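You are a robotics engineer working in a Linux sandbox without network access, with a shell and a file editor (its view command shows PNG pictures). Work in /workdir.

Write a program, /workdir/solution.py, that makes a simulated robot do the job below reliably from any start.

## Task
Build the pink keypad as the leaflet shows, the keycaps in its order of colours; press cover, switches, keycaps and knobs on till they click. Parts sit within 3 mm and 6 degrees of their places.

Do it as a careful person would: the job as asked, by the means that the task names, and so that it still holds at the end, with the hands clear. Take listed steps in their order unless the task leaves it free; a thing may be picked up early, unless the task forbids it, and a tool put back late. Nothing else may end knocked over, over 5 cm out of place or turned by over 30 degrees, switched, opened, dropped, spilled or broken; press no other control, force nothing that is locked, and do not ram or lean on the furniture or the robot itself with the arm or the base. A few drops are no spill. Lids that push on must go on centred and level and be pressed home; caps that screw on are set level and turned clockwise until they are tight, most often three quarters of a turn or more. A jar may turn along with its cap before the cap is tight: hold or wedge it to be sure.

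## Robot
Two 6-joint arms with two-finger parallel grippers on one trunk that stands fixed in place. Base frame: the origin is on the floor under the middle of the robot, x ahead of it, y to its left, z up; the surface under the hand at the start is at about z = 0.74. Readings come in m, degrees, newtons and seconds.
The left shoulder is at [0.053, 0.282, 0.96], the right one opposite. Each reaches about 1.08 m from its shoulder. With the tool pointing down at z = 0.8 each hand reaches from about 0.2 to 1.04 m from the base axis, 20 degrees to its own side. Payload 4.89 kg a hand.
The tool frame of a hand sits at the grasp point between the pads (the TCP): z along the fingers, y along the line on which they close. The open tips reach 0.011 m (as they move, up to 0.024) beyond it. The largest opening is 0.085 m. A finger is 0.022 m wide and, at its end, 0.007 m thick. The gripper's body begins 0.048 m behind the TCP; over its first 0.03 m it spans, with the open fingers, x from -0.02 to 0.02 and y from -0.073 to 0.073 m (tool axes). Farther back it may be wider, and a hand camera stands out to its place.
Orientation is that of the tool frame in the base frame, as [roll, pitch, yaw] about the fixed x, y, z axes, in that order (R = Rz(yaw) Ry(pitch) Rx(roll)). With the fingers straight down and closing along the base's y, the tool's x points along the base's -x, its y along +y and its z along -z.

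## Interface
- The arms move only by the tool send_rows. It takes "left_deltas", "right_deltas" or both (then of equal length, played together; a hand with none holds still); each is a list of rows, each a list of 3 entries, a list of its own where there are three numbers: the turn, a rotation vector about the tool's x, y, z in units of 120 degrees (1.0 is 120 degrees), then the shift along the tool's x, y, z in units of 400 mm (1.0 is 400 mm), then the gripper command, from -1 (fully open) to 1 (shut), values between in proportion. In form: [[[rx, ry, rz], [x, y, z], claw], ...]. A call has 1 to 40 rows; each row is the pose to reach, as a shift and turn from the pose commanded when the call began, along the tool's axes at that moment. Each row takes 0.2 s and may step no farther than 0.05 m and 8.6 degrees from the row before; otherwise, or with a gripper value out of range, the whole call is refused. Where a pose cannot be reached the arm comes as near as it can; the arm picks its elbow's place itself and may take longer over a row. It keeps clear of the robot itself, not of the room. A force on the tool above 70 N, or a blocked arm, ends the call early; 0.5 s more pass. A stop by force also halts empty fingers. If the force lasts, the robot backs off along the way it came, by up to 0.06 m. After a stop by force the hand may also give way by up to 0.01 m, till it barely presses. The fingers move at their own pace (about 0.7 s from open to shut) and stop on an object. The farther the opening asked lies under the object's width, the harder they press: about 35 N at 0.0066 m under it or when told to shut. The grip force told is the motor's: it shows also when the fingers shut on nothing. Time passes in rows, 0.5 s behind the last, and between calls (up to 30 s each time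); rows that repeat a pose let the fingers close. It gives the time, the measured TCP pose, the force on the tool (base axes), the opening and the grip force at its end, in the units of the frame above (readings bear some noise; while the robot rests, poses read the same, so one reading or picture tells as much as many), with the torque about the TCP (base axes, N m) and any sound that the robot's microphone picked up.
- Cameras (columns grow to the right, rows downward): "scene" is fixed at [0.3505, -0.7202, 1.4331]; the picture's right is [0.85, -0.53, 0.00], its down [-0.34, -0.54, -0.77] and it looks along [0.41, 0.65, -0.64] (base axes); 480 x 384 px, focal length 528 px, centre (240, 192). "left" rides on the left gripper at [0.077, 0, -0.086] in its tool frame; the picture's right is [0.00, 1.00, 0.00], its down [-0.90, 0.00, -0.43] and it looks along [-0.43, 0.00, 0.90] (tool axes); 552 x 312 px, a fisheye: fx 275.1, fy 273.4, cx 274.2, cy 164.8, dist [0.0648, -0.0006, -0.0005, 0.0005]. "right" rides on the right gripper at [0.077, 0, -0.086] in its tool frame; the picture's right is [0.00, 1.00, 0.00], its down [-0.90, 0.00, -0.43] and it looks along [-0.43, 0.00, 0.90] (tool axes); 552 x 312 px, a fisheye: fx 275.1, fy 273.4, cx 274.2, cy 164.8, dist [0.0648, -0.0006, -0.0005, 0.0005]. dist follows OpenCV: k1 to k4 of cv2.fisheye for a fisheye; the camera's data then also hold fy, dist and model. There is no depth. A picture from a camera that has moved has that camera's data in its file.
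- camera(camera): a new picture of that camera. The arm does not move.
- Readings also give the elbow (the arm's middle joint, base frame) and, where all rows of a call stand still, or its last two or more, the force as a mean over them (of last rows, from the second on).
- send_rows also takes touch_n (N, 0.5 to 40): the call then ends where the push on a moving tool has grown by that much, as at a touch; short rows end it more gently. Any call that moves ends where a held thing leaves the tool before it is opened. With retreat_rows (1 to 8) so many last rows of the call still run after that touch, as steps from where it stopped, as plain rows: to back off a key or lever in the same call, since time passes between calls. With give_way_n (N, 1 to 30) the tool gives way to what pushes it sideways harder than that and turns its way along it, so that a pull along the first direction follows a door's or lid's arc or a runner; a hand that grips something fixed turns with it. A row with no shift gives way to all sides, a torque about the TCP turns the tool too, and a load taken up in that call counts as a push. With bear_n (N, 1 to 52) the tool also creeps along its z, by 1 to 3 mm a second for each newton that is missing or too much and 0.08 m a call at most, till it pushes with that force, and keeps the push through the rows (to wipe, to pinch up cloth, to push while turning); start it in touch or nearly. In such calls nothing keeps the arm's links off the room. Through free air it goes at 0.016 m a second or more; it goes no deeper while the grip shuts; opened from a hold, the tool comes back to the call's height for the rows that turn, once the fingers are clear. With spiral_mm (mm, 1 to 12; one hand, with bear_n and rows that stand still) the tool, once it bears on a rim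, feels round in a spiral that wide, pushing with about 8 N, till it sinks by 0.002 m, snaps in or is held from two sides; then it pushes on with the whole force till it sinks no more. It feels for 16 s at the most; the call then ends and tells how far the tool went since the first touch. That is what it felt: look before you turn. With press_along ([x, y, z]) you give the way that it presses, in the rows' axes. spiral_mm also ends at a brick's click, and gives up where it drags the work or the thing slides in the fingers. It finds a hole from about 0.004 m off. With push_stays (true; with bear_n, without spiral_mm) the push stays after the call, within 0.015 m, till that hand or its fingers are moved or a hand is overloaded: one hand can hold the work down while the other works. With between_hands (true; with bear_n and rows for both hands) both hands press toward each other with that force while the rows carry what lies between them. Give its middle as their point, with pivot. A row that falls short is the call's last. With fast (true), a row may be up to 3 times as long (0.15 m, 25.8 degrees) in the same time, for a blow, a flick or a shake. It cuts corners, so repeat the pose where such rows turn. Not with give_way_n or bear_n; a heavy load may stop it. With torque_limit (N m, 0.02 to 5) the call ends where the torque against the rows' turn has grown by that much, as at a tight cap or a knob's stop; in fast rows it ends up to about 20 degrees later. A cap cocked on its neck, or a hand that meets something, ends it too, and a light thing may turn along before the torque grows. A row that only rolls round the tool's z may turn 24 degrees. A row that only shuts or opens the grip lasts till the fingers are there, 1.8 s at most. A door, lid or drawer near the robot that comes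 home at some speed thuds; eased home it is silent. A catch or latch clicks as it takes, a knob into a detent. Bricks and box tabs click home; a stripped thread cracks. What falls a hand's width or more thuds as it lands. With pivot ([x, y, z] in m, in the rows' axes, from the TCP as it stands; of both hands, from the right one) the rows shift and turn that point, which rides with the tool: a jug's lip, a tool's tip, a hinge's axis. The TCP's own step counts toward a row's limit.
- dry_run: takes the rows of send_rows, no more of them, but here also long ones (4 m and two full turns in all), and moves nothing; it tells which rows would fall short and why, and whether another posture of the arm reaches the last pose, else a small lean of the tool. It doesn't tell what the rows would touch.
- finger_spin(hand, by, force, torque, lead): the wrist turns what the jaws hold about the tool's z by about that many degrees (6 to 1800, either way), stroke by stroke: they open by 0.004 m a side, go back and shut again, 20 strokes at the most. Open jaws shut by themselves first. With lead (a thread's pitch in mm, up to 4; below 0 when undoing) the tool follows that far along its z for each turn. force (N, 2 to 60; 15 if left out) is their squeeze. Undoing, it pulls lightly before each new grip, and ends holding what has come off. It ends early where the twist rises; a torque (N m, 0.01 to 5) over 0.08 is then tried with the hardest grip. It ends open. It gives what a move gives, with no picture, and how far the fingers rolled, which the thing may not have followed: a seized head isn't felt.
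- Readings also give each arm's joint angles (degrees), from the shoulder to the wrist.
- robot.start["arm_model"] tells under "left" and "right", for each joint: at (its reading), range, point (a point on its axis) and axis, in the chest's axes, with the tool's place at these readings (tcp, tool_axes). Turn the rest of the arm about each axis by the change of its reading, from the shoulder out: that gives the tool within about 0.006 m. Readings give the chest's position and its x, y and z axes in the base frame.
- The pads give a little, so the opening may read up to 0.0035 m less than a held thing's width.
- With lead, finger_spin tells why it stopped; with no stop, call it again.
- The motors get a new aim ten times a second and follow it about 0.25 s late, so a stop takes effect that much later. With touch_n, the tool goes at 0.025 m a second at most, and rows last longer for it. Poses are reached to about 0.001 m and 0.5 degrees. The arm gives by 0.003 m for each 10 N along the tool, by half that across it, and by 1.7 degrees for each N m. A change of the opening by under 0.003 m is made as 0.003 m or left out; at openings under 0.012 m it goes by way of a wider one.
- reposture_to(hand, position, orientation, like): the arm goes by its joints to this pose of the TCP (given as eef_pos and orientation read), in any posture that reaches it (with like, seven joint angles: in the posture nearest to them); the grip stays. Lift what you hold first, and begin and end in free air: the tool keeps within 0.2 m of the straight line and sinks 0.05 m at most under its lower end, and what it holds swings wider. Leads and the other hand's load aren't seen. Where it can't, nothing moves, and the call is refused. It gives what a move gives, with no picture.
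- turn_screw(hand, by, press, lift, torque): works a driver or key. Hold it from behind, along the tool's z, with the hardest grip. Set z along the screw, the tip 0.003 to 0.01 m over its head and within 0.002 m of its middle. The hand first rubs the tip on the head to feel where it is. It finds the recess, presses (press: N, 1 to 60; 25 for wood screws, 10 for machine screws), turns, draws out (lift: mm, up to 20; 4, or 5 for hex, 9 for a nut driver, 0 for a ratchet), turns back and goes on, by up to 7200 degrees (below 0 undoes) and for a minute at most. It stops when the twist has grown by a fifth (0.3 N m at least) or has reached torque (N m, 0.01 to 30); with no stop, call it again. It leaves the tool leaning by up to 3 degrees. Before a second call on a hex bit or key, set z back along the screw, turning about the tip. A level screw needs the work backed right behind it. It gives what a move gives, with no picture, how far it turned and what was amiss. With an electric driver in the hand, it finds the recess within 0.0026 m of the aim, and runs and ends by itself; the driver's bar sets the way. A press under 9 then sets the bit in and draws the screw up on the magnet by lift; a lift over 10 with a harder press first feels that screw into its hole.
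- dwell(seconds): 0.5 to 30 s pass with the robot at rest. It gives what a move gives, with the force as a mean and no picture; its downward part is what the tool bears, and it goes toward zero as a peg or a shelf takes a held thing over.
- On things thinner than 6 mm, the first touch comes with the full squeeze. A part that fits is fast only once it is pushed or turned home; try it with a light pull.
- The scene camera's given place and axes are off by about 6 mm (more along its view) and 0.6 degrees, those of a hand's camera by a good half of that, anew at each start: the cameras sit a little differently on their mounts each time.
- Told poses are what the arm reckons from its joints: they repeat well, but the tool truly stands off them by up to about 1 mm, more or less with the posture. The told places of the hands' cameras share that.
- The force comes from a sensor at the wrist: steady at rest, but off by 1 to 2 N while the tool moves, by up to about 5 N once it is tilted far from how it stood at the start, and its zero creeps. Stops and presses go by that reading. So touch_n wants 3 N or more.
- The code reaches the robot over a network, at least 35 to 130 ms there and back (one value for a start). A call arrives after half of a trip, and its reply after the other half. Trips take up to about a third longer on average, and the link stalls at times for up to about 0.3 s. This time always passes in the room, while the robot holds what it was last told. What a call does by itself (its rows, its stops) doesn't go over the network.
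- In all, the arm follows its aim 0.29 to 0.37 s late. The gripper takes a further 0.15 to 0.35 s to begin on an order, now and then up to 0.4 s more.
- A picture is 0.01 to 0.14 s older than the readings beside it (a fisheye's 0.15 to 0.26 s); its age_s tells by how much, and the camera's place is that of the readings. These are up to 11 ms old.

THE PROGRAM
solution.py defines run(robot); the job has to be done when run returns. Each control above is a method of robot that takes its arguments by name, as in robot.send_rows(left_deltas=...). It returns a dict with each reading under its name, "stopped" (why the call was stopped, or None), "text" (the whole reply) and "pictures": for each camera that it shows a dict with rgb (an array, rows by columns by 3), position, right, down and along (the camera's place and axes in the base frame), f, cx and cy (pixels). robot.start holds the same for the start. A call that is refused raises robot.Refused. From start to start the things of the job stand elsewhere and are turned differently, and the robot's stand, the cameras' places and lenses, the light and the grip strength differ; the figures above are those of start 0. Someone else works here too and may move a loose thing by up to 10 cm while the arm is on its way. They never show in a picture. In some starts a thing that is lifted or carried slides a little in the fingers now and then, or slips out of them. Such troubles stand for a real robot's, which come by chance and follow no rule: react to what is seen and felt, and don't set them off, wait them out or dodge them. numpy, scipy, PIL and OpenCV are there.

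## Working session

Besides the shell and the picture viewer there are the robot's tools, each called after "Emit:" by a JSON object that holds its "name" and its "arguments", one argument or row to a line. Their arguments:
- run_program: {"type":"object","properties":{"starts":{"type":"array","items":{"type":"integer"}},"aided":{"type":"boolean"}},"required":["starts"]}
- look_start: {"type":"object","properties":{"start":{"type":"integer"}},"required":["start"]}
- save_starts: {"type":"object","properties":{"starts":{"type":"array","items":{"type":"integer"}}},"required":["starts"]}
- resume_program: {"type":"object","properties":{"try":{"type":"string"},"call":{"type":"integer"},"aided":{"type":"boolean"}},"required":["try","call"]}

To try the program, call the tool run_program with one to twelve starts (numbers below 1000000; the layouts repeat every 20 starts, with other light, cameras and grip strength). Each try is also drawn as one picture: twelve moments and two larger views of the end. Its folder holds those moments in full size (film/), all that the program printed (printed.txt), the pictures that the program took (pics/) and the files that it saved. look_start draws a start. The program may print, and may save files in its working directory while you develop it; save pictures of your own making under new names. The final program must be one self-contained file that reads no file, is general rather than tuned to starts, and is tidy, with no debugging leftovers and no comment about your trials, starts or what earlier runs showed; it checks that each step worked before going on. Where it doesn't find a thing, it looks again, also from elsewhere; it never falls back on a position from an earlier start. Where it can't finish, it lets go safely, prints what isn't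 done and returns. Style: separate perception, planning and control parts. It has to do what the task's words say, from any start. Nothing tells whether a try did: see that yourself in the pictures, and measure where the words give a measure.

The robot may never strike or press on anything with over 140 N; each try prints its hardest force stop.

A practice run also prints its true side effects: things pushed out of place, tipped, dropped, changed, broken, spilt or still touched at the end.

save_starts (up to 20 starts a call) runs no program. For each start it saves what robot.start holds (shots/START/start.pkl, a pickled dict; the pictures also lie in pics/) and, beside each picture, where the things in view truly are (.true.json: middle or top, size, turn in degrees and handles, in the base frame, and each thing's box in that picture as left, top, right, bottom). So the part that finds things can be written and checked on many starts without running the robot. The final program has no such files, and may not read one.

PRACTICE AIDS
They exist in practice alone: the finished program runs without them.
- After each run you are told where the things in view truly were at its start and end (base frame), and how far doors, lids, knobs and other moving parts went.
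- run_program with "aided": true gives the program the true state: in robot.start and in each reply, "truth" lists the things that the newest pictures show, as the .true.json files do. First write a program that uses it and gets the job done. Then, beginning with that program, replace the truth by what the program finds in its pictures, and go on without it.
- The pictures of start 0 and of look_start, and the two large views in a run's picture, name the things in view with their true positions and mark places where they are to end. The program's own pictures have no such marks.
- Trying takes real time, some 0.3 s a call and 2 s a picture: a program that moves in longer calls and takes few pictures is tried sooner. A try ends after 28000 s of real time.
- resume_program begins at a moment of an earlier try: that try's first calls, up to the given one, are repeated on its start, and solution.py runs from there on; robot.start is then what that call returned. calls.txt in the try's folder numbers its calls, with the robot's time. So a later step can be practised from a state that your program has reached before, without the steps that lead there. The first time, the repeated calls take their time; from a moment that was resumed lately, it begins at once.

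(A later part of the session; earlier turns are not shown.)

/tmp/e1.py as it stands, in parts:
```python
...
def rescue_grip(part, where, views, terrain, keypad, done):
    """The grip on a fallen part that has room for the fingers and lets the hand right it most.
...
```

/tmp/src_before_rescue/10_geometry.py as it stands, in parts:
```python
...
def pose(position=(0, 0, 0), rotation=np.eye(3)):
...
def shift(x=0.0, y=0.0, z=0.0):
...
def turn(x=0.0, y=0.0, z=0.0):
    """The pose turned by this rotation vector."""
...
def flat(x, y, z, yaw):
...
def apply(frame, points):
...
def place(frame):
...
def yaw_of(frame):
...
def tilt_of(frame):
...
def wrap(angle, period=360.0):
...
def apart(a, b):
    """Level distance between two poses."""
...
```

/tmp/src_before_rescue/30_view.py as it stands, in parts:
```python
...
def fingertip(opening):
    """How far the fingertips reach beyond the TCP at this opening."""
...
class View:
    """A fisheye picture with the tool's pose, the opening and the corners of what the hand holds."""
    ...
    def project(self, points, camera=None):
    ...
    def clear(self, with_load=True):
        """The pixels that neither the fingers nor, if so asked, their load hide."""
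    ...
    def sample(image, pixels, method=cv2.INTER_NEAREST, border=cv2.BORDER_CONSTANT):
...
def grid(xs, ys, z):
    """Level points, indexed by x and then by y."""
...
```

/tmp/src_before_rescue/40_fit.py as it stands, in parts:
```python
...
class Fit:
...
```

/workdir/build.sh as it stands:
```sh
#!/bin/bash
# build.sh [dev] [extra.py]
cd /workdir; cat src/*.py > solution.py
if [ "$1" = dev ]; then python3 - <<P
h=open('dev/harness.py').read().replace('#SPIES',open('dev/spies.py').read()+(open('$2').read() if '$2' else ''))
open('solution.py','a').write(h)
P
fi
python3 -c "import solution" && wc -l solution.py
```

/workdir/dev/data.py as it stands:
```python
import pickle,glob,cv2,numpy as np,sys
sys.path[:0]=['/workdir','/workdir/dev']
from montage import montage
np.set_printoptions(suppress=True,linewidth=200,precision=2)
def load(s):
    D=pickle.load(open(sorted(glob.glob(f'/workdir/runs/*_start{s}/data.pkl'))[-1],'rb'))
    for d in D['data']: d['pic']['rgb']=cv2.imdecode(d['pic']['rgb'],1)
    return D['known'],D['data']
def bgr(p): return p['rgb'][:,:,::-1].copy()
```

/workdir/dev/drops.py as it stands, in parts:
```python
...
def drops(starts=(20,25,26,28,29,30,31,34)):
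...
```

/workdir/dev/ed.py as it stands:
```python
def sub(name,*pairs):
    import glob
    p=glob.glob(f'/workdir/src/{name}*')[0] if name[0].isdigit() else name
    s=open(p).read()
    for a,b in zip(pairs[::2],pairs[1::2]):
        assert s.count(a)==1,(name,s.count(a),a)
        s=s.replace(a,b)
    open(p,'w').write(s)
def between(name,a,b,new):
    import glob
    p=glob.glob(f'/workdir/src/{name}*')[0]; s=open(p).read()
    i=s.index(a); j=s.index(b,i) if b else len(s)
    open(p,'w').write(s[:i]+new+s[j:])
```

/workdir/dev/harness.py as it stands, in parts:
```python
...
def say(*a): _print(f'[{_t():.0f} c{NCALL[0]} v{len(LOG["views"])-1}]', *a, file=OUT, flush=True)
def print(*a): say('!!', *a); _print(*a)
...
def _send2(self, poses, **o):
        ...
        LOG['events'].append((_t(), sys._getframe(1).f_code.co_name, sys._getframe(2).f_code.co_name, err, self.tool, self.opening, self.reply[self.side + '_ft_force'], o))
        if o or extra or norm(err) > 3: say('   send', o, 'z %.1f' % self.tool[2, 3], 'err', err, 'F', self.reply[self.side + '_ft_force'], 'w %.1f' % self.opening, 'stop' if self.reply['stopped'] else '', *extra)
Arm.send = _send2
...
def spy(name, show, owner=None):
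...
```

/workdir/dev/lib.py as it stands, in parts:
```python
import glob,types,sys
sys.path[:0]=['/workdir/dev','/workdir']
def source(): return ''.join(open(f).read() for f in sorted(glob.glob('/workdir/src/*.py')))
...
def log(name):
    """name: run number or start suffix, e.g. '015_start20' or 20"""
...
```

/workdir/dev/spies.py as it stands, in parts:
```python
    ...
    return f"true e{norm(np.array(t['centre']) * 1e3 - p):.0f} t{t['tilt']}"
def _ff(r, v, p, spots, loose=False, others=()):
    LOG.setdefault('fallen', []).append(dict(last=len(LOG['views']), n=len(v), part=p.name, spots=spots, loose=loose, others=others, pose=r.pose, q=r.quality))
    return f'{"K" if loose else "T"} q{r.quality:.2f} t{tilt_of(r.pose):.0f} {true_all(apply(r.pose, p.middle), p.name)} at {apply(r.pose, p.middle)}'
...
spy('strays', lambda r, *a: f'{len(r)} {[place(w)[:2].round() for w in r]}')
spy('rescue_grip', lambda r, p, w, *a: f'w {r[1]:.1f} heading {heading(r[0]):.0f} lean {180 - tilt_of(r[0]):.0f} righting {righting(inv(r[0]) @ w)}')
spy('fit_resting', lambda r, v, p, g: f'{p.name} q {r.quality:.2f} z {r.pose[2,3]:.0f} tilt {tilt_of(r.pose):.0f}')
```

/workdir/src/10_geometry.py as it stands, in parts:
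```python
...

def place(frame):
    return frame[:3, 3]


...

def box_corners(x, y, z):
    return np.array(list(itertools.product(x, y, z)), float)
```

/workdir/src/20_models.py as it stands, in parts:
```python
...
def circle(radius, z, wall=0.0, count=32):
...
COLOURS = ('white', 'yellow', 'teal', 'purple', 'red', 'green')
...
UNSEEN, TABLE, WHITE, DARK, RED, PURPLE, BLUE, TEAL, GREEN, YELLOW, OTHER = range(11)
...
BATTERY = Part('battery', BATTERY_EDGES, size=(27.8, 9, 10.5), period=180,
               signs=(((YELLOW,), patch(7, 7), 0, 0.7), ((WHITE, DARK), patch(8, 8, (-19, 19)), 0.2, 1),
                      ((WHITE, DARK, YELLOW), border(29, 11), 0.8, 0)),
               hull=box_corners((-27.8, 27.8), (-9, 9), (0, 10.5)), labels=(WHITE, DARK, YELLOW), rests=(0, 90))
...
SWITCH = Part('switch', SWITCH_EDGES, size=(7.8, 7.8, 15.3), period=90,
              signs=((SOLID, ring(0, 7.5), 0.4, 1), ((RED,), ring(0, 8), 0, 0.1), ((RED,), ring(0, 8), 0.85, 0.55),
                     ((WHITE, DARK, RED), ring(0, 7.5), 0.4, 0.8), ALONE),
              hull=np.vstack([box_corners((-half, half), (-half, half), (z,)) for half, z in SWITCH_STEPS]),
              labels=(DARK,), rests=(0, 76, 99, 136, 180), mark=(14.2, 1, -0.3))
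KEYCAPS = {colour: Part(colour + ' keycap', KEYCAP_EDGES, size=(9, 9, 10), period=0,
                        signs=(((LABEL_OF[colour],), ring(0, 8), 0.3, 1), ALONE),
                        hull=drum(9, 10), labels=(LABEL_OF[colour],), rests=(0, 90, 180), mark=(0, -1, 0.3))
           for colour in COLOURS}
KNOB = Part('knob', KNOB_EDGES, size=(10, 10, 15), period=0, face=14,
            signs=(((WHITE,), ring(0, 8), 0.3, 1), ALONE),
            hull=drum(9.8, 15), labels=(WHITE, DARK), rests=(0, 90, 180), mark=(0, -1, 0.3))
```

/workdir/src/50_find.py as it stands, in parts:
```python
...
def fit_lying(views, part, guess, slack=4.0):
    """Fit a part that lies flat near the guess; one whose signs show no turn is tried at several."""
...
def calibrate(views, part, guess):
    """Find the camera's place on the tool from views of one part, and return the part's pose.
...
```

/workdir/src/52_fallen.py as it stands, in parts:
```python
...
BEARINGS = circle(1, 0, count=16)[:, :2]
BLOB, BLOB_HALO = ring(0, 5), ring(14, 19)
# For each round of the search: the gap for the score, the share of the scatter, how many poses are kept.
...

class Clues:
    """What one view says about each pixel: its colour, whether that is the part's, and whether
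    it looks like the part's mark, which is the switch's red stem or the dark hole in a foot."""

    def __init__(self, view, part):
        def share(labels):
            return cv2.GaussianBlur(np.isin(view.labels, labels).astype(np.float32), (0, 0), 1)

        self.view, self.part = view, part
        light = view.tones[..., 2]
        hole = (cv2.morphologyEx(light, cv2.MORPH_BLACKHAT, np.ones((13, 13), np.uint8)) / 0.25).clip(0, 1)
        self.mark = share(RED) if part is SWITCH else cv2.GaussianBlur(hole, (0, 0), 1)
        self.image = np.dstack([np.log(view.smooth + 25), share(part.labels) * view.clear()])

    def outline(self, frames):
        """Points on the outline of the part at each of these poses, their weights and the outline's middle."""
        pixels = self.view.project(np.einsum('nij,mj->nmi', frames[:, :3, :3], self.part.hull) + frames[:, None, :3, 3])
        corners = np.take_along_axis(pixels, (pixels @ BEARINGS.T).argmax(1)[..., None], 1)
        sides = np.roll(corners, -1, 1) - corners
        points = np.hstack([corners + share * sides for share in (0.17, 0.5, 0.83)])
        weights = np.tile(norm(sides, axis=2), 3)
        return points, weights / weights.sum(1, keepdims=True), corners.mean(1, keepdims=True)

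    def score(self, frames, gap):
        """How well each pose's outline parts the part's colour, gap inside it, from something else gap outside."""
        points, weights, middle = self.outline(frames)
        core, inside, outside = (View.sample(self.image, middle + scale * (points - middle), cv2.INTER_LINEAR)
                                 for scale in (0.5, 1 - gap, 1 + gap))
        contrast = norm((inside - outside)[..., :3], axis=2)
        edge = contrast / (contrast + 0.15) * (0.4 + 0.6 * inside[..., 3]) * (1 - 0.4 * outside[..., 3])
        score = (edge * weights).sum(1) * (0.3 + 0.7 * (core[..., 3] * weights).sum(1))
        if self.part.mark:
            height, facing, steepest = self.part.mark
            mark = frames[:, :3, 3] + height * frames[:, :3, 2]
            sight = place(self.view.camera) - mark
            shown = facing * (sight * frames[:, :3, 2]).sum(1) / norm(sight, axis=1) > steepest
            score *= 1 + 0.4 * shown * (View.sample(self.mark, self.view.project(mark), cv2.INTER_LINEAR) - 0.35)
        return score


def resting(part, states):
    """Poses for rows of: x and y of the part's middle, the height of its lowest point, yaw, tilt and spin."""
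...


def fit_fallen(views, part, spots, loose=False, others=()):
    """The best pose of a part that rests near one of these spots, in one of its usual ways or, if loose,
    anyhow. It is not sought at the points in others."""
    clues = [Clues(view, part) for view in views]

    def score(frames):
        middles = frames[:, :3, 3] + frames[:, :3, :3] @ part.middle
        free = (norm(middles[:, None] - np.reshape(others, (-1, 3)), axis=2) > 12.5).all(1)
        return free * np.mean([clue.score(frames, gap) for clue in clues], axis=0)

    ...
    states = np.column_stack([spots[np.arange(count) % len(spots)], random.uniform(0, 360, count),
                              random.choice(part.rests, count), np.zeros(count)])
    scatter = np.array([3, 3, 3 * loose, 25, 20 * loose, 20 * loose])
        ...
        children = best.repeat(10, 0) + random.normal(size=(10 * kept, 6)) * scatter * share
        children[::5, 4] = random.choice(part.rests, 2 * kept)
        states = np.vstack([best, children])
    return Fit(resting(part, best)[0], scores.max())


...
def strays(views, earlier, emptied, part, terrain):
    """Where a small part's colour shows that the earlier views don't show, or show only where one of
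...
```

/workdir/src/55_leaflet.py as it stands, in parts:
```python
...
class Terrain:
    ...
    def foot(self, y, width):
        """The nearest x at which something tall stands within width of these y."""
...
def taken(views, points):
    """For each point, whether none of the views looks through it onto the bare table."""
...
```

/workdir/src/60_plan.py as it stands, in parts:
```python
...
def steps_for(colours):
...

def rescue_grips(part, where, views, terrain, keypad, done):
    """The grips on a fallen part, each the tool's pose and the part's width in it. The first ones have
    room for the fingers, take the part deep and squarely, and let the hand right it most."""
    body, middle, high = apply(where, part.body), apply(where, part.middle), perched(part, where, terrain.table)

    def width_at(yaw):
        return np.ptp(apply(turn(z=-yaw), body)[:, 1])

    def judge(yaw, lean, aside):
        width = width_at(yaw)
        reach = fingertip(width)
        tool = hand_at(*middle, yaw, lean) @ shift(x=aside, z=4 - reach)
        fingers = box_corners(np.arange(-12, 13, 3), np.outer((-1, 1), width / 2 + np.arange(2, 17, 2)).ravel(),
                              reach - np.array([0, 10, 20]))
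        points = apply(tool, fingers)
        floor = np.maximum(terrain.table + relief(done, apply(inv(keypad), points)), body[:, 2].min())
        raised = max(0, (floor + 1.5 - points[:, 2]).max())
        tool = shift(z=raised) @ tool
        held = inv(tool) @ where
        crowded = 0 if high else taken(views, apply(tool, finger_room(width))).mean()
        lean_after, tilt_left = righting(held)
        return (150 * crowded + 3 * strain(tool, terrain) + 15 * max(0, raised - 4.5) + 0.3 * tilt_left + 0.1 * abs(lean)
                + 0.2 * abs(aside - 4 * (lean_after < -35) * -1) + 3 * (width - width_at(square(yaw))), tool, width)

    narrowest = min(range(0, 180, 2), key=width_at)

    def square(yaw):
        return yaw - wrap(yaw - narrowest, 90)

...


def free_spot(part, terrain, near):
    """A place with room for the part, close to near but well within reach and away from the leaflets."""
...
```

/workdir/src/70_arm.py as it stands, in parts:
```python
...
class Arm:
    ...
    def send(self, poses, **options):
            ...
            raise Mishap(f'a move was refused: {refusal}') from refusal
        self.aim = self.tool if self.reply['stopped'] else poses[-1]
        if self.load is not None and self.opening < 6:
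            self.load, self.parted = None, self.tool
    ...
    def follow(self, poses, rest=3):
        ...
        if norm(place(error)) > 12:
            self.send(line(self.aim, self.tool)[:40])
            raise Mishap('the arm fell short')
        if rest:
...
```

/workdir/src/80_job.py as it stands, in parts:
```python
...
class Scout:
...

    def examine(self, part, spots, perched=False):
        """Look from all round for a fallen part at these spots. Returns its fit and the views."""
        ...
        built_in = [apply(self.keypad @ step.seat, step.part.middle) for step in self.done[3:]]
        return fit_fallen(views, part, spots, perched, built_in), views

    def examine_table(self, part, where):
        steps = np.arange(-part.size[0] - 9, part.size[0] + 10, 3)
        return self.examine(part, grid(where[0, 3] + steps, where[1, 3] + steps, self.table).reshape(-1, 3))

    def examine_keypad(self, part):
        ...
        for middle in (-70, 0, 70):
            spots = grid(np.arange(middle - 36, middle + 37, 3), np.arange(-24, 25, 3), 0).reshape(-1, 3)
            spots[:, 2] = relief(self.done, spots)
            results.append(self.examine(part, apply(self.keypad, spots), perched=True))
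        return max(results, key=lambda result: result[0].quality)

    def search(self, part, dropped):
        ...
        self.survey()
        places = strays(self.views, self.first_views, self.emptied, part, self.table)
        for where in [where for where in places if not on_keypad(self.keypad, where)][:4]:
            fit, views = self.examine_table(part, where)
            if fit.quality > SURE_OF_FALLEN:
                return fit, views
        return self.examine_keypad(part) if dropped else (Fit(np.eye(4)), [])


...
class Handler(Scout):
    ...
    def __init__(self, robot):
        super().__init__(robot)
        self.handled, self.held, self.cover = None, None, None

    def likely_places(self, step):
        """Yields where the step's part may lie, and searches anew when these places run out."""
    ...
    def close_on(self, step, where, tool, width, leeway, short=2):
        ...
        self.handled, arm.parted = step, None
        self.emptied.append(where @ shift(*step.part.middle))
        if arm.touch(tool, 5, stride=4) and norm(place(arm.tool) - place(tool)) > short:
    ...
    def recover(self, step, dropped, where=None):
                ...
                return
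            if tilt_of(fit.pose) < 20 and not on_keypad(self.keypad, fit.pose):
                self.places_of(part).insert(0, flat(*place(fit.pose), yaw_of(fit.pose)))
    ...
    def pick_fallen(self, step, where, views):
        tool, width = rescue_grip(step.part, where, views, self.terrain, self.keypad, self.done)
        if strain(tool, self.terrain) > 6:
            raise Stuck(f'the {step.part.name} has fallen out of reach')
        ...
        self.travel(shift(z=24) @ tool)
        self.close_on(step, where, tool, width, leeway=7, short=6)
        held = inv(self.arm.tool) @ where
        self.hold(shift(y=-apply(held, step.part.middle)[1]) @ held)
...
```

View /workdir/viz/a.png

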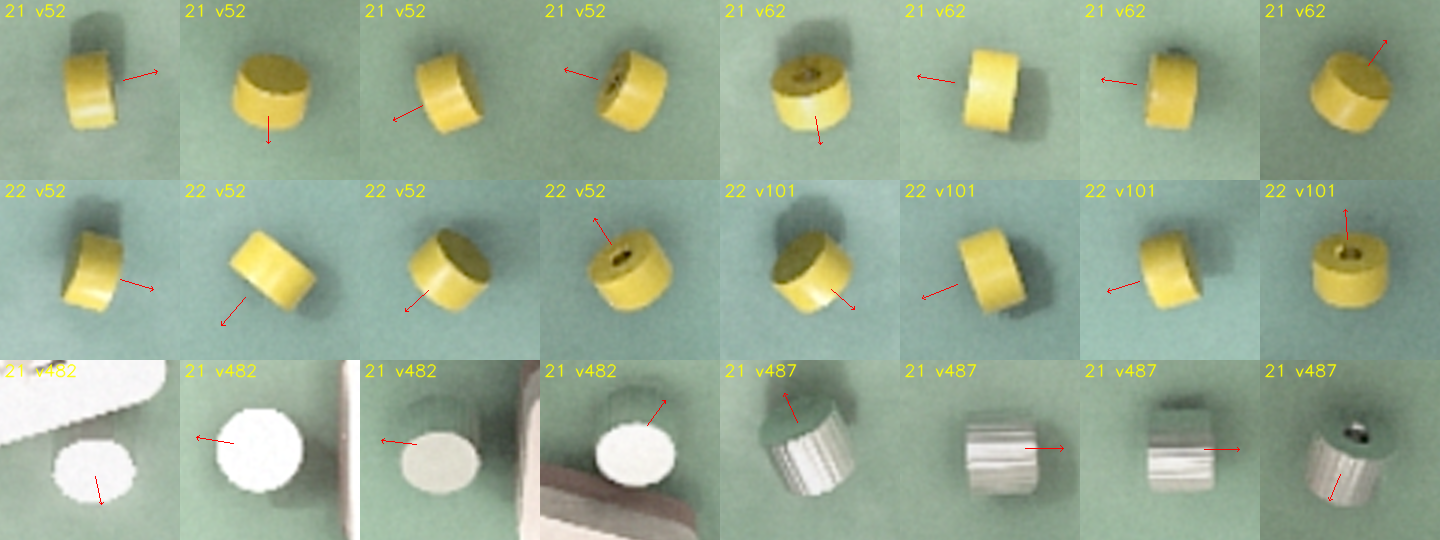

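```bash
cd /workdir; cat > /tmp/e6.py <<'E'
import sys; sys.path.insert(0,'/workdir/dev')
from ed import *
sub('52','''        children[::5, 4] = random.choice(part.rests, 2 * kept)
''','''        children[::5, 4] = random.choice(part.rests, 2 * kept)
        children[1::5, 3] += 180
''','''        pixels = self.view.project(np.einsum('nij,mj->nmi', frames[:, :3, :3], self.part.hull) + frames[:, None, :3, 3])
''','''        hull = np.einsum('nij,mj->nmi', frames[:, :3, :3], self.part.hull) + frames[:, None, :3, 3]
        if self.part is KNOB:   # its lower half mirrors the table
            highest = np.take_along_axis(hull, hull[..., 2:].argmax(1)[:, None], 1)
            hull = np.where(hull[..., 2:] > hull[..., 2:].mean(1, keepdims=True) - 2, hull, highest)
        pixels = self.view.project(hull)
''')
between('60','def rescue_grips','def free_spot','''def rescue_grips(part, where, views, terrain, keypad, done):
    """The grips on a fallen part, each the tool's pose and the part's width in it. The first ones have
    room for the fingers, take the part deep and squarely, and let the hand right it most."""
    body, middle, high = apply(where, part.body), apply(where, part.middle), perched(part, where, terrain.table)

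    def width_at(yaw):
        return np.ptp(apply(turn(z=-yaw), body)[:, 1])

    def judge(yaw, lean, aside):
        width = width_at(yaw)
        tool = hand_at(*middle, yaw, lean) @ shift(x=aside, z=4 - fingertip(width))
        fingers = np.vstack([apply(tool @ shift(z=back), finger_room(width)) for back in (3, -7, -17)])
        floor = np.maximum(terrain.table + relief(done, apply(inv(keypad), fingers)), body[:, 2].min())
        raised = max(0, (floor + 1 - fingers[:, 2]).max())
        tool = shift(z=raised) @ tool
        crowded = 0 if high else taken(views, apply(tool, finger_room(width))).mean()
        askew = width - width_at(yaw - wrap(yaw - narrowest, 90))
        last_lean, tilt_left = righting(inv(tool) @ where)
        return (150 * crowded + 3 * strain(tool, terrain) + 15 * max(0, raised - 5) + 4 * askew + 0.3 * tilt_left
                + 0.1 * abs(lean) + 0.3 * abs(aside + last_lean / 12)), tool, width

    narrowest = min(range(0, 180, 2), key=width_at)
    options = itertools.product(narrowest + np.arange(0, 360, 15), (0,) if high else (0, 20, -20, -34), (-5, 0, 5))
    return [option[1:] for option in sorted((judge(*option) for option in options), key=lambda option: option[0])]


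''')
sub('70','''            self.send(line(self.aim, self.tool)[:40])
''','''            self.aim = self.tool
''')
sub('80','''        steps = np.arange(-part.size[0] - 9, part.size[0] + 10, 3)
        return self.examine(part, grid(where[0, 3] + steps, where[1, 3] + steps, self.table).reshape(-1, 3))
''','''        steps = np.arange(-part.size[0] - 9, part.size[0] + 10, 3)
        return self.examine(part, box_corners(where[0, 3] + steps, where[1, 3] + steps, (self.table, self.table + 11)))
''','''spots = grid(np.arange(middle - 36, middle + 37, 3), np.arange(-24, 25, 3), 0).reshape(-1, 3)''','''spots = box_corners(np.arange(middle - 36, middle + 37, 3), np.arange(-24, 25, 3), (0,))''',
'''spots), perched=True))
        return max(results, key=lambda result: result[0].quality)
''','''spots), loose=True))
        return results
''','''def examine(self, part, spots, perched=False):''','''def examine(self, part, spots, loose=False):''','''fit_fallen(views, part, spots, perched, built_in)''','''fit_fallen(views, part, spots, loose, built_in)''',
'''        places = strays(self.views, self.first_views, self.emptied, part, self.table)
        for where in [where for where in places if not on_keypad(self.keypad, where)][:4]:
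            fit, views = self.examine_table(part, where)
            if fit.quality > SURE_OF_FALLEN:
                return fit, views
        return self.examine_keypad(part) if dropped else (Fit(np.eye(4)), [])
''','''        places = strays(self.views, self.first_views, self.emptied, part, self.terrain)
        places = [where for where in places if not on_keypad(self.keypad, where)]
        results = [self.examine_table(part, where) for where in places[:3]]
        results += self.examine_keypad(part) if dropped else []
        return max(results, key=lambda result: result[0].quality, default=(Fit(np.eye(4)), []))
''','''self.emptied.append(where @ shift(*step.part.middle))''','''self.emptied.append((step.part, where))''',
'''            if tilt_of(fit.pose) < 20 and not on_keypad(self.keypad, fit.pose):''','''            if tilt_of(fit.pose) < 20 and not perched(part, fit.pose, self.table):''',
'''        tool, width = rescue_grip(step.part, where, views, self.terrain, self.keypad, self.done)
''','''        """Take a part that lies anyhow, by the best grip that is unlike those that have just failed."""
        grips = rescue_grips(step.part, where, views, self.terrain, self.keypad, self.done)
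        tool, width = next((grip for grip in grips if not any(alike(grip[0], other) for other in self.failed)), grips[0])
''','''        self.close_on(step, where, tool, width, leeway=7, short=6)
''','''        self.failed.append(tool)
        self.close_on(step, where, tool, width, leeway=7, short=6)
        self.failed.clear()
''','''        self.handled, self.held, self.cover = None, None, None
''','''        self.handled, self.held, self.cover = None, None, None
        self.failed = []
''')
sub('10','''def box_corners''','''def alike(a, b):
    """Whether two poses of the tool put its fingers in about the same places."""
    return apart(a, b) < 25 and abs(wrap(yaw_of(a) - yaw_of(b), 180)) < 25


def box_corners''')
sub('/workdir/dev/spies.py',"""spy('rescue_grip', lambda r, p, w, *a: f'w {r[1]:.1f} heading {heading(r[0]):.0f} lean {180 - tilt_of(r[0]):.0f} righting {righting(inv(r[0]) @ w)}')""",
"""spy('rescue_grips', lambda r, p, w, *a: f'w {r[0][1]:.1f} heading {heading(r[0][0]):.0f} lean {180 - tilt_of(r[0][0]):.0f} righting {righting(inv(r[0][0]) @ w)} mid {apply(inv(r[0][0]) @ w, p.middle)}')""")
sub('/workdir/dev/harness.py',"        if o or extra","        if norm(err) > 8 and not o: say('TEXT', place(self.tool), heading(self.tool), tilt_of(self.tool), self.reply['text'][:300].replace('\\n', ' '), self.reply[self.side + '_joint angles'])\n        if o or extra")
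E
python3 /tmp/e6.py; cd dev; cat > z6.py <<'E'
# refit all logged examinations
from lib import *
import time,os
PARTS={p.name:p for p in [SWITCH,BATTERY,KNOB,*KEYCAPS.values()]}
for d in sorted(glob.glob('/workdir/runs/'+sys.argv[1]+'*')):
    n=os.path.basename(d); L,V=log(n); out=[]
    for f in L.get('fallen',[]):
        p=PARTS[f['part']]; vs=V[f['last']-f['n']:f['last']]; T=L['views'][f['last']-1]['truth'] or []
        if len(sys.argv)>2 and sys.argv[2] not in p.name: continue
        sp=f['spots']
        if not f['loose'] and np.ptp(sp[:,2])<1: sp=np.vstack([sp,sp+[0,0,11]])
        r=fit_fallen(vs,p,sp,f['loose'],f['others']); m=apply(r.pose,p.middle)
        T=[t for t in T if p.name in t['name']]; t=min(T,key=lambda t:norm(np.array(t['centre'])*1e3-m),default=None)
        e=norm(np.array(t['centre'])*1e3-m) if t else -1
        flip='F' if r.pose[:3,2]@f['pose'][:3,2]<-.7 and e<4 else ''
        out.append(f"{'K' if f['loose'] else 'T'}{f['last']-1}{p.name[:2]} {r.quality:.2f}"+(f" {tilt_of(r.pose):.0f}/{t['tilt']}{flip} e{e:.0f}" if 0<=e<8 else ' ?%.0f'%tilt_of(r.pose) if e<0 else ' -'))
        for v in vs: v.__dict__.pop('tones',0); v.__dict__.pop('smooth',0)
    print(n,' | '.join(out))
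E
time python3 z6.py 026
```

```text
026_start21 T52ye 0.71 90/90 e1 | T57ye 0.79 180/180 e0 | T62ye 0.72 90/90 e1 | T68ye 0.62 0/0 e0 | T83ye 0.76 180/180 e0 | T88ye 0.72 90/90 e0 | T95ye 0.62 0/0 e0 | T120sw 0.45 99/99 e1 | T133sw 0.44 99/99 e1 | T146sw 0.44 99/99 e1 | T159sw 0.44 99/99 e1 | T172sw 0.47 99/99 e1 | T185sw 0.47 99/99 e1 | T198sw 0.47 99/99 e1 | T203sw 0.49 99/99 e1 | T208sw 0.44 0/0 e0 | T227sw 0.15 - | T231sw 0.13 - | T235sw 0.14 - | K239sw 0.24 - | K243sw 0.20 - | K247sw 0.15 - | T271sw 0.14 - | T275sw 0.17 - | T279sw 0.14 - | K283sw 0.27 - | K287sw 0.24 - | K291sw 0.49 2/0 e1 | K304sw 0.26 - | K308sw 0.23 - | K312sw 0.52 2/0 e1 | T317sw 0.48 0/0 e0 | T344wh 0.64 0/0 e0 | T360wh 0.74 180/180 e0 | T365wh 0.57 90/90 e0 | T380wh 0.66 0/0 e0 | T411re 0.57 0/0 e0 | T431gr 0.54 0/0 e0 | T450kn 0.67 ?0 | T482kn 0.72 0/0 e1 | T487kn 0.43 0/90 e3 | T492kn 0.76 0/0 e1
026_start22 T52ye 0.72 90/90 e1 | T58ye 0.79 180/180 e1 | T63ye 0.73 90/90 e1 | T68ye 0.62 0/0 e1 | T83ye 0.84 180/180 e1 | T96ye 0.79 180/180 e1 | T101ye 0.73 90/90 e1 | T106ye 0.85 180/180 e1 | T111ye 0.73 90/90 e1 | T116ye 0.68 0/0 e0 | T146sw 0.14 - | T150sw 0.52 99/99 e1 | T155sw 0.43 0/0 e1
026_start27 T54ye 0.71 0/0 e0 | K84sw 0.21 - | K88sw 0.64 86/75 e1 | K92sw 0.15 - | T99sw 0.44 0/0 e0 | K123sw 0.28 - | K127sw 0.69 99/110 e2 | K131sw 0.24 - | K144sw 0.29 - | K148sw 0.70 99/106 e2 | K152sw 0.24 - | T165sw 0.08 - | T168sw 0.07 - | K172sw 0.26 - | K176sw 0.68 100/105 e2 | K180sw 0.29 - | T193sw 0.11 - | K197sw 0.27 - | K201sw 0.70 92/92 e2 | K205sw 0.29 - | K218sw 0.26 - | K222sw 0.70 87/94 e3 | K226sw 0.26 - | K239sw 0.26 - | K243sw 0.70 87/95 e3 | K247sw 0.30 - | K260sw 0.28 - | K264sw 0.68 99/101 e3 | K268sw 0.25 -
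026_start32 T53ye 0.69 0/0 e0 | T84sw 0.13 - | T88sw 0.13 - | T92sw 0.47 76/75 e1 | T97sw 0.44 0/0 e1 | T118sw 0.13 - | T131sw 0.12 - | T135sw 0.13 - | T139sw 0.13 - | T143sw 0.18 - | K147sw 0.25 - | K151sw 0.26 - | K155sw 0.13 - | T175sw 0.13 - | T179sw 0.12 - | T183sw 0.13 - | T187sw 0.12 - | K191sw 0.28 - | K195sw 0.25 - | K199sw 0.13 - | T216sw 0.44 0/0 e1 | T240sw 0.18 - | T244sw 0.13 -
real	1m41.352s
user	1m52.988s
sys	0m1.740s
```

```bash
cd /workdir; cat > /tmp/e7.py <<'E'
import sys; sys.path.insert(0,'/workdir/dev')
from ed import *
between('52','class Clues','def resting','''class Clues:
    """What one view says about a small part's pose: by its outline, its colour and its mark,
    which is the switch's red stem or the dark hole in a foot."""

    def __init__(self, view, part):
        def share(labels):
            return cv2.GaussianBlur(np.isin(view.labels, labels).astype(np.float32), (0, 0), 1)

        self.view, self.part, self.red = view, part, share(RED)
        self.image = np.dstack([np.log(view.smooth + 25), share(part.labels) * view.clear()])

    def outline(self, frames):
        """Points on the outline of the part at each of these poses, their weights and the outline's middle."""
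        hull = apply_each(frames, self.part.hull)
        if self.part is KNOB:   # its lower half mirrors the table
            highest = np.take_along_axis(hull, hull[..., 2:].argmax(1)[:, None], 1)
            hull = np.where(hull[..., 2:] > hull[..., 2:].mean(1, keepdims=True) - 2, hull, highest)
        pixels = self.view.project(hull)
        corners = np.take_along_axis(pixels, (pixels @ BEARINGS.T).argmax(1)[..., None], 1)
        sides = np.roll(corners, -1, 1) - corners
        points = np.hstack([corners + share * sides for share in (0.17, 0.5, 0.83)])
        weights = np.tile(norm(sides, axis=2), 3)
        return points, weights / weights.sum(1, keepdims=True), corners.mean(1, keepdims=True)

    def mark(self, frames):
        """Above 0 where the mark shows as it should, below 0 where it is missing, 0 where it faces away."""
        height, facing, steepest = self.part.mark
        points = apply_each(frames, MARK_POINTS + (0, 0, height))
        sight = place(self.view.camera) - points[:, 0]
        shown = facing * (sight * frames[:, :3, 2]).sum(1) / norm(sight, axis=1) > steepest
        pixels = self.view.project(points)
        if self.part is SWITCH:
            return shown * (View.sample(self.red, pixels[:, 0], cv2.INTER_LINEAR) - 0.35)
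        light = View.sample(self.view.tones, pixels, cv2.INTER_LINEAR)[..., 2]
        return shown * (((np.median(light[:, 5:], axis=1) - light[:, :5].min(1)) / 0.3).clip(0, 1) - 0.35)

    def score(self, frames, gap):
        """How well each pose's outline parts the part's colour, gap inside it, from something else gap outside."""
        points, weights, middle = self.outline(frames)
        core, inside, outside = (View.sample(self.image, middle + scale * (points - middle), cv2.INTER_LINEAR)
                                 for scale in (0.5, 1 - gap, 1 + gap))
        contrast = norm((inside - outside)[..., :3], axis=2)
        edge = contrast / (contrast + 0.15) * (0.4 + 0.6 * inside[..., 3]) * (1 - 0.4 * outside[..., 3])
        score = (edge * weights).sum(1) * (0.3 + 0.7 * (core[..., 3] * weights).sum(1))
        return score * (1 + 0.4 * self.mark(frames)) if self.part.mark else score


''')
sub('52','''BLOB, BLOB_HALO''' + ''' = ring''','''MARK_POINTS = np.vstack([(0, 0, 0), circle(1.2, 0, count=4)[:, :3], circle(6, 0, count=7)[:, :3]])
BLOB, BLOB_HALO = ring''','''        middles = frames[:, :3, 3] + frames[:, :3, :3] @ part.middle
        free = (norm(middles[:, None] - np.reshape(others, (-1, 3)), axis=2) > 12.5).all(1)''','''        free = (norm(apply_each(frames, [part.middle]) - np.reshape(others, (-1, 3)), axis=2) > 12.5).all(1)''')
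sub('10','''def place(frame)''','''def apply_each(frames, points):
    """The points in each of these frames, indexed by frame and then by point."""
    return points @ frames[:, :3, :3].transpose(0, 2, 1) + frames[:, None, :3, 3]


def place(frame)''')
E
python3 /tmp/e7.py; cd dev; python3 z6.py 026 keycap; python3 z6.py 026 knob; python3 y4.py | tr '|' '\n' | grep -E "BAD|^ [0-9.]*$" | tr '\n' '|'
```

```text
026_start21 T52ye 0.70 90/90F e1 | T57ye 0.79 180/180 e0 | T62ye 0.72 90/90 e1 | T68ye 0.62 0/0 e1 | T83ye 0.76 180/180 e0 | T88ye 0.72 90/90 e0 | T95ye 0.62 0/0 e0 | T344wh 0.64 0/0 e0 | T360wh 0.74 180/180 e0 | T365wh 0.59 90/90 e1 | T380wh 0.66 0/0 e0 | T411re 0.57 0/0 e0 | T431gr 0.53 0/0 e0
026_start22 T52ye 0.72 90/90F e1 | T58ye 0.79 180/180 e1 | T63ye 0.73 90/90 e1 | T68ye 0.62 0/0 e1 | T83ye 0.84 180/180 e1 | T96ye 0.79 180/180 e1 | T101ye 0.73 90/90F e1 | T106ye 0.85 180/180 e1 | T111ye 0.73 90/90 e1 | T116ye 0.68 0/0 e0
026_start27 T54ye 0.71 0/0 e0
026_start32 T53ye 0.69 0/0 e1
026_start21 T450kn 0.67 ?0 | T482kn 0.72 0/0 e1 | T487kn 0.43 0/90 e3 | T492kn 0.76 0/0 e1
026_start22 
026_start27 
026_start32 
 BAD 20 swi^ 0>14 q0.73 e1.5 | BAD 20 whi^ 0>38 q0.49 e7.2 | BAD 25 swi^ 102>76 q0.69 e17.5 | BAD 25 whi^ 13>3 q0.45 e21.2 | BAD 26 whi^ 180>178 q0.50 e2.3 | BAD 28 swi 136>99 q0.49 e2.1 | BAD 28 swi 47>0 q0.51 e1.7 | BAD 28 swi 136>136 q0.51 e2.2 | BAD 31 swi^ 133>149 q0.71 e1.3 | BAD 31 swi^ 136>158 q0.70 e2.6 | BAD 31 whi^ 0>37 q0.52 e4.2 | | 0.8330742769074022|
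```

```bash
cd /workdir/dev; cat > z7.py <<'E'
from drops import *
import lib
PARTS={p.name:p for p in [SWITCH,BATTERY,KNOB,*KEYCAPS.values()]}
D=[]
for s,L,d,v0,vs,e in drops():
    t=d['truth']; p=PARTS[d['part']]; c=np.array(t['centre'])*1e3
    if t['foot_top_z'][0]>.745:
        K=e['keypad']; done=steps_for(COLOURS)[:e['done']]; x=apply(inv(K),c)[0]
        sp=box_corners(np.arange(x-30,x+31,3),np.arange(-24,25,3),(0,)); sp[:,2]=relief(done,sp)
        D.append((s,p,t,c,vs,apply(K,sp),[apply(K@q.seat,q.part.middle) for q in done[3:]]))
def variant(sat,pen,uni):
    def score(self, frames, gap):
        points, weights, middle = self.outline(frames)
        core, inside, outside = (View.sample(self.image, middle + scale * (points - middle), cv2.INTER_LINEAR) for scale in (0.5, 1 - gap, 1 + gap))
        contrast = norm((inside - outside)[..., :3], axis=2)
        edge = contrast / (contrast + sat) * (0.4 + 0.6 * inside[..., 3]) * (1 - pen * outside[..., 3])
        if uni: edge = edge / (1 + uni * norm((inside - core)[..., :3], axis=2))
        score = (edge * weights).sum(1) * (0.3 + 0.7 * (core[..., 3] * weights).sum(1))
        return score * (1 + 0.4 * self.mark(frames))
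    return score
for par in ((.15,.4,0),(.06,.1,0),(.06,.1,1),(.03,0,1)):
    Clues.score=variant(*par); out=[]
    for s,p,t,c,vs,sp,oth in D:
        if 'white' not in p.name and par[0]==.03: continue
        f=fit_fallen(vs,p,sp,True,oth); m=apply(f.pose,p.middle)
        g=fit_fallen(vs,p,sp,True,oth+[c,c+[0,0,6]]+[c+5*np.r_[b,0] for b in BEARINGS[::4]])
        out.append(f"{p.name[:2]}{t['tilt']}>{tilt_of(f.pose):.0f} {f.quality:.2f}({g.quality:.2f}) e{norm(m-c):.0f}")
    print(par,' | '.join(out))
E
python3 z7.py
```

```text
(0.15, 0.4, 0) sw0>14 0.71(0.23) e2 | sw0>10 0.72(0.21) e2 | wh0>36 0.49(0.39) e6 | sw90>91 0.74(0.27) e0 | sw102>96 0.70(0.68) e1 | wh13>44 0.41(0.38) e3 | wh180>180 0.50(0.36) e2 | re0>4 0.70(0.26) e1 | sw133>136 0.69(0.23) e1 | sw136>145 0.70(0.22) e2 | wh0>41 0.51(0.38) e5 | sw0>7 0.62(0.18) e2 | re0>5 0.73(0.22) e0
(0.06, 0.1, 0) sw0>12 0.83(0.31) e2 | sw0>2 0.83(0.26) e2 | wh0>44 0.72(0.56) e5 | sw90>76 0.91(0.32) e2 | sw102>77 0.86(0.85) e2 | wh13>49 0.67(0.54) e3 | wh180>180 0.78(0.54) e2 | re0>7 0.89(0.37) e1 | sw133>150 0.82(0.31) e1 | sw136>162 0.83(0.28) e2 | wh0>40 0.71(0.52) e4 | sw0>2 0.74(0.23) e1 | re0>1 0.90(0.28) e0
(0.06, 0.1, 1) sw0>11 0.64(0.20) e2 | sw0>11 0.65(0.20) e3 | wh0>54 0.61(0.50) e5 | sw90>82 0.70(0.22) e2 | sw102>89 0.67(0.69) e17 | wh13>45 0.58(0.51) e3 | wh180>168 0.66(0.51) e1 | re0>9 0.75(0.26) e2 | sw133>152 0.62(0.24) e2 | sw136>161 0.65(0.21) e2 | wh0>47 0.61(0.48) e3 | sw0>2 0.59(0.15) e1 | re0>1 0.77(0.26) e1
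(0.03, 0, 1) wh0>52 0.72(0.62) e5 | wh13>50 0.68(0.62) e4 | wh180>176 0.80(0.61) e2 | wh0>57 0.73(0.57) e5
```

```bash
cd /workdir; cat > /tmp/e8.py <<'E'
import sys; sys.path.insert(0,'/workdir/dev')
from ed import *
sub('52','''def fit_fallen(views, part, spots, loose=False, others=()):
    """The best pose of a part that rests near one of these spots, in one of its usual ways or, if loose,
    anyhow. It is not sought at the points in others."""
''','''def fit_fallen(views, part, spots, loose=False, others=(), upright=True):
    """The best pose of a part that rests near one of these spots, in one of its usual ways or, if loose,
    anyhow. It is not sought at the points in others, and counts as upright only if its edges show just so."""
    rests = part.rests if upright else part.rests[1:]
''','random.choice(part.rests, count)','random.choice(rests, count)','random.choice(part.rests, 2 * kept)','random.choice(rests, 2 * kept)',
'''    return Fit(resting(part, best)[0], scores.max())''','''    where = resting(part, best)[0]
    if not loose and tilt_of(where) < 1 and fit_lying(views, part, where).quality < 0.5:
        return fit_fallen(views, part, spots, loose, others, upright=False)
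    return Fit(where, scores.max())''')
sub('/workdir/dev/spies.py',"def _ff(r, v, p, spots, loose=False, others=()):\n","def _ff(r, v, p, spots, loose=False, others=(), upright=True):\n    if not upright: return None\n")
E
python3 /tmp/e8.py; cd dev; cat > z8.py <<'E'
from drops import *
PARTS={p.name:p for p in [SWITCH,BATTERY,KNOB,*KEYCAPS.values()]}
from collections import defaultdict
R=defaultdict(list)
for s,L,d,v0,vs,e in drops():
    t=d['truth']; p=PARTS[d['part']]; c=np.array(t['centre'])*1e3
    if t['foot_top_z'][0]>.745 or c[2]<700: continue
    R[p.name.split()[-1],t['tilt']<5].append('%.2f'%fit_lying(vs,p,flat(c[0],c[1],L['table'],t['yaw'])).quality+('' if t['tilt']<5 else f"@{t['tilt']}"))
for n in ('026_start21','026_start32'):
    L,V=log(n)
    for f in L['fallen']:
        if f['loose'] or f['q']<.35: continue
        p=PARTS[f['part']]; vs=V[f['last']-f['n']:f['last']]; up=tilt_of(f['pose'])<5 or f['last']==483
        R[p.name.split()[-1],up].append('%.2f'%fit_lying(vs,p,flat(*apply(f['pose'],p.middle)[:2],L['table'],yaw_of(f['pose']))).quality)
for k in sorted(R): print(k,' '.join(R[k]))
E
python3 z8.py
```

```text
('battery', False) 0.30@90
('keycap', False) 0.33@90 0.22@90 0.88@180 0.89@180 0.39@90 0.24@91 0.85@180 0.88@180 0.72@180 0.72@180 0.90@180 0.92@180 0.88@180 0.40@90 0.36@90 0.88@180 0.28@90 0.33 0.95 0.45 0.95 0.38 0.89 0.45
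('keycap', True) 0.53 0.86 0.77 0.78 0.58 0.70 0.76 0.81 0.69 0.68 0.78 0.73 0.94 0.97 0.91 0.89 0.79 0.77 0.94
('knob', False) 0.54
('knob', np.True_) 0.98 1.00 1.00
('switch', False) 0.44@99 0.39@75 0.50@136 0.41@47 0.39@136 0.49@180 0.34@99 0.40@75 0.39@99 0.42@99 0.49 0.52 0.51 0.49 0.59 0.58 0.48 0.48 0.50
('switch', True) 0.60 0.62 0.76 0.68 0.66 0.66 0.73 0.56
```

```bash
cd /workdir; python3 - <<'E'
import sys; sys.path.insert(0,'/workdir/dev')
from ed import *
sub('52','''fit_lying(views, part, where).quality < 0.5:''','''fit_lying(views, part, where).quality < (0.75 if part is KNOB else 0.5):''')
E
cat > dev/x4.py <<'E'
def _exp(self):
    arm = self.arm; rng = np.random.default_rng(int(arm.robot.start['pictures']['right']['f'] * 1000))
    self.other_arm.move(hand_at(400, 500, 1050), rest=0); self.survey(); self.calibrate(); self.find_keypad()
    self.steps = S = steps_for(COLOURS)
    def drop(step, target):
        try:
            self.fetch(step)
            p = apply(target, (rng.uniform(-90, 90), rng.uniform(-60, 60), 0))
            tool = lifted(hand_at(*p, rng.uniform(-100, 100), 0 if step.part.long else rng.uniform(-30, 30)), self.table, arm.load)
            if strain(tool, self.terrain, arm.load): tool = lifted(hand_at(550, -100, 740), self.table, arm.load)
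            self.travel(tool)
            arm.load = None; arm.set_opening(arm.opening + 25); arm.send([arm.aim, shift(*rng.uniform(-12, 12, 2)) @ arm.aim] + [shift(*rng.uniform(-20, 20, 2)) @ arm.aim] * 4)
            arm.parted = arm.tool; say('!! INJECT', step.part.name.split()[-1])
        except (Mishap, Stuck) as m: print(m)
        for _ in range(5):
            try: self.tidy_up(); return
            except Mishap as m: print(m)
    mode = int(arm.robot.start['pictures']['right']['f'] * 1000) % 2
    for i in ((15, 0, 1, 2, 15, 0, 1, 2, 15, 1, 2, 15), (15, 2, 0, 1, 15, 2, 1, 0, 15, 2, 1, 3))[mode]: drop(S[i], self.keypad if rng.random() < .6 else flat(560, -130, 740, 90))
    for s in S[:2]: self.carry_out(s)
Builder.build = _exp
Builder.inspect = lambda s: []
E
./build.sh dev dev/x4.py
```

```text
1830 solution.py
```

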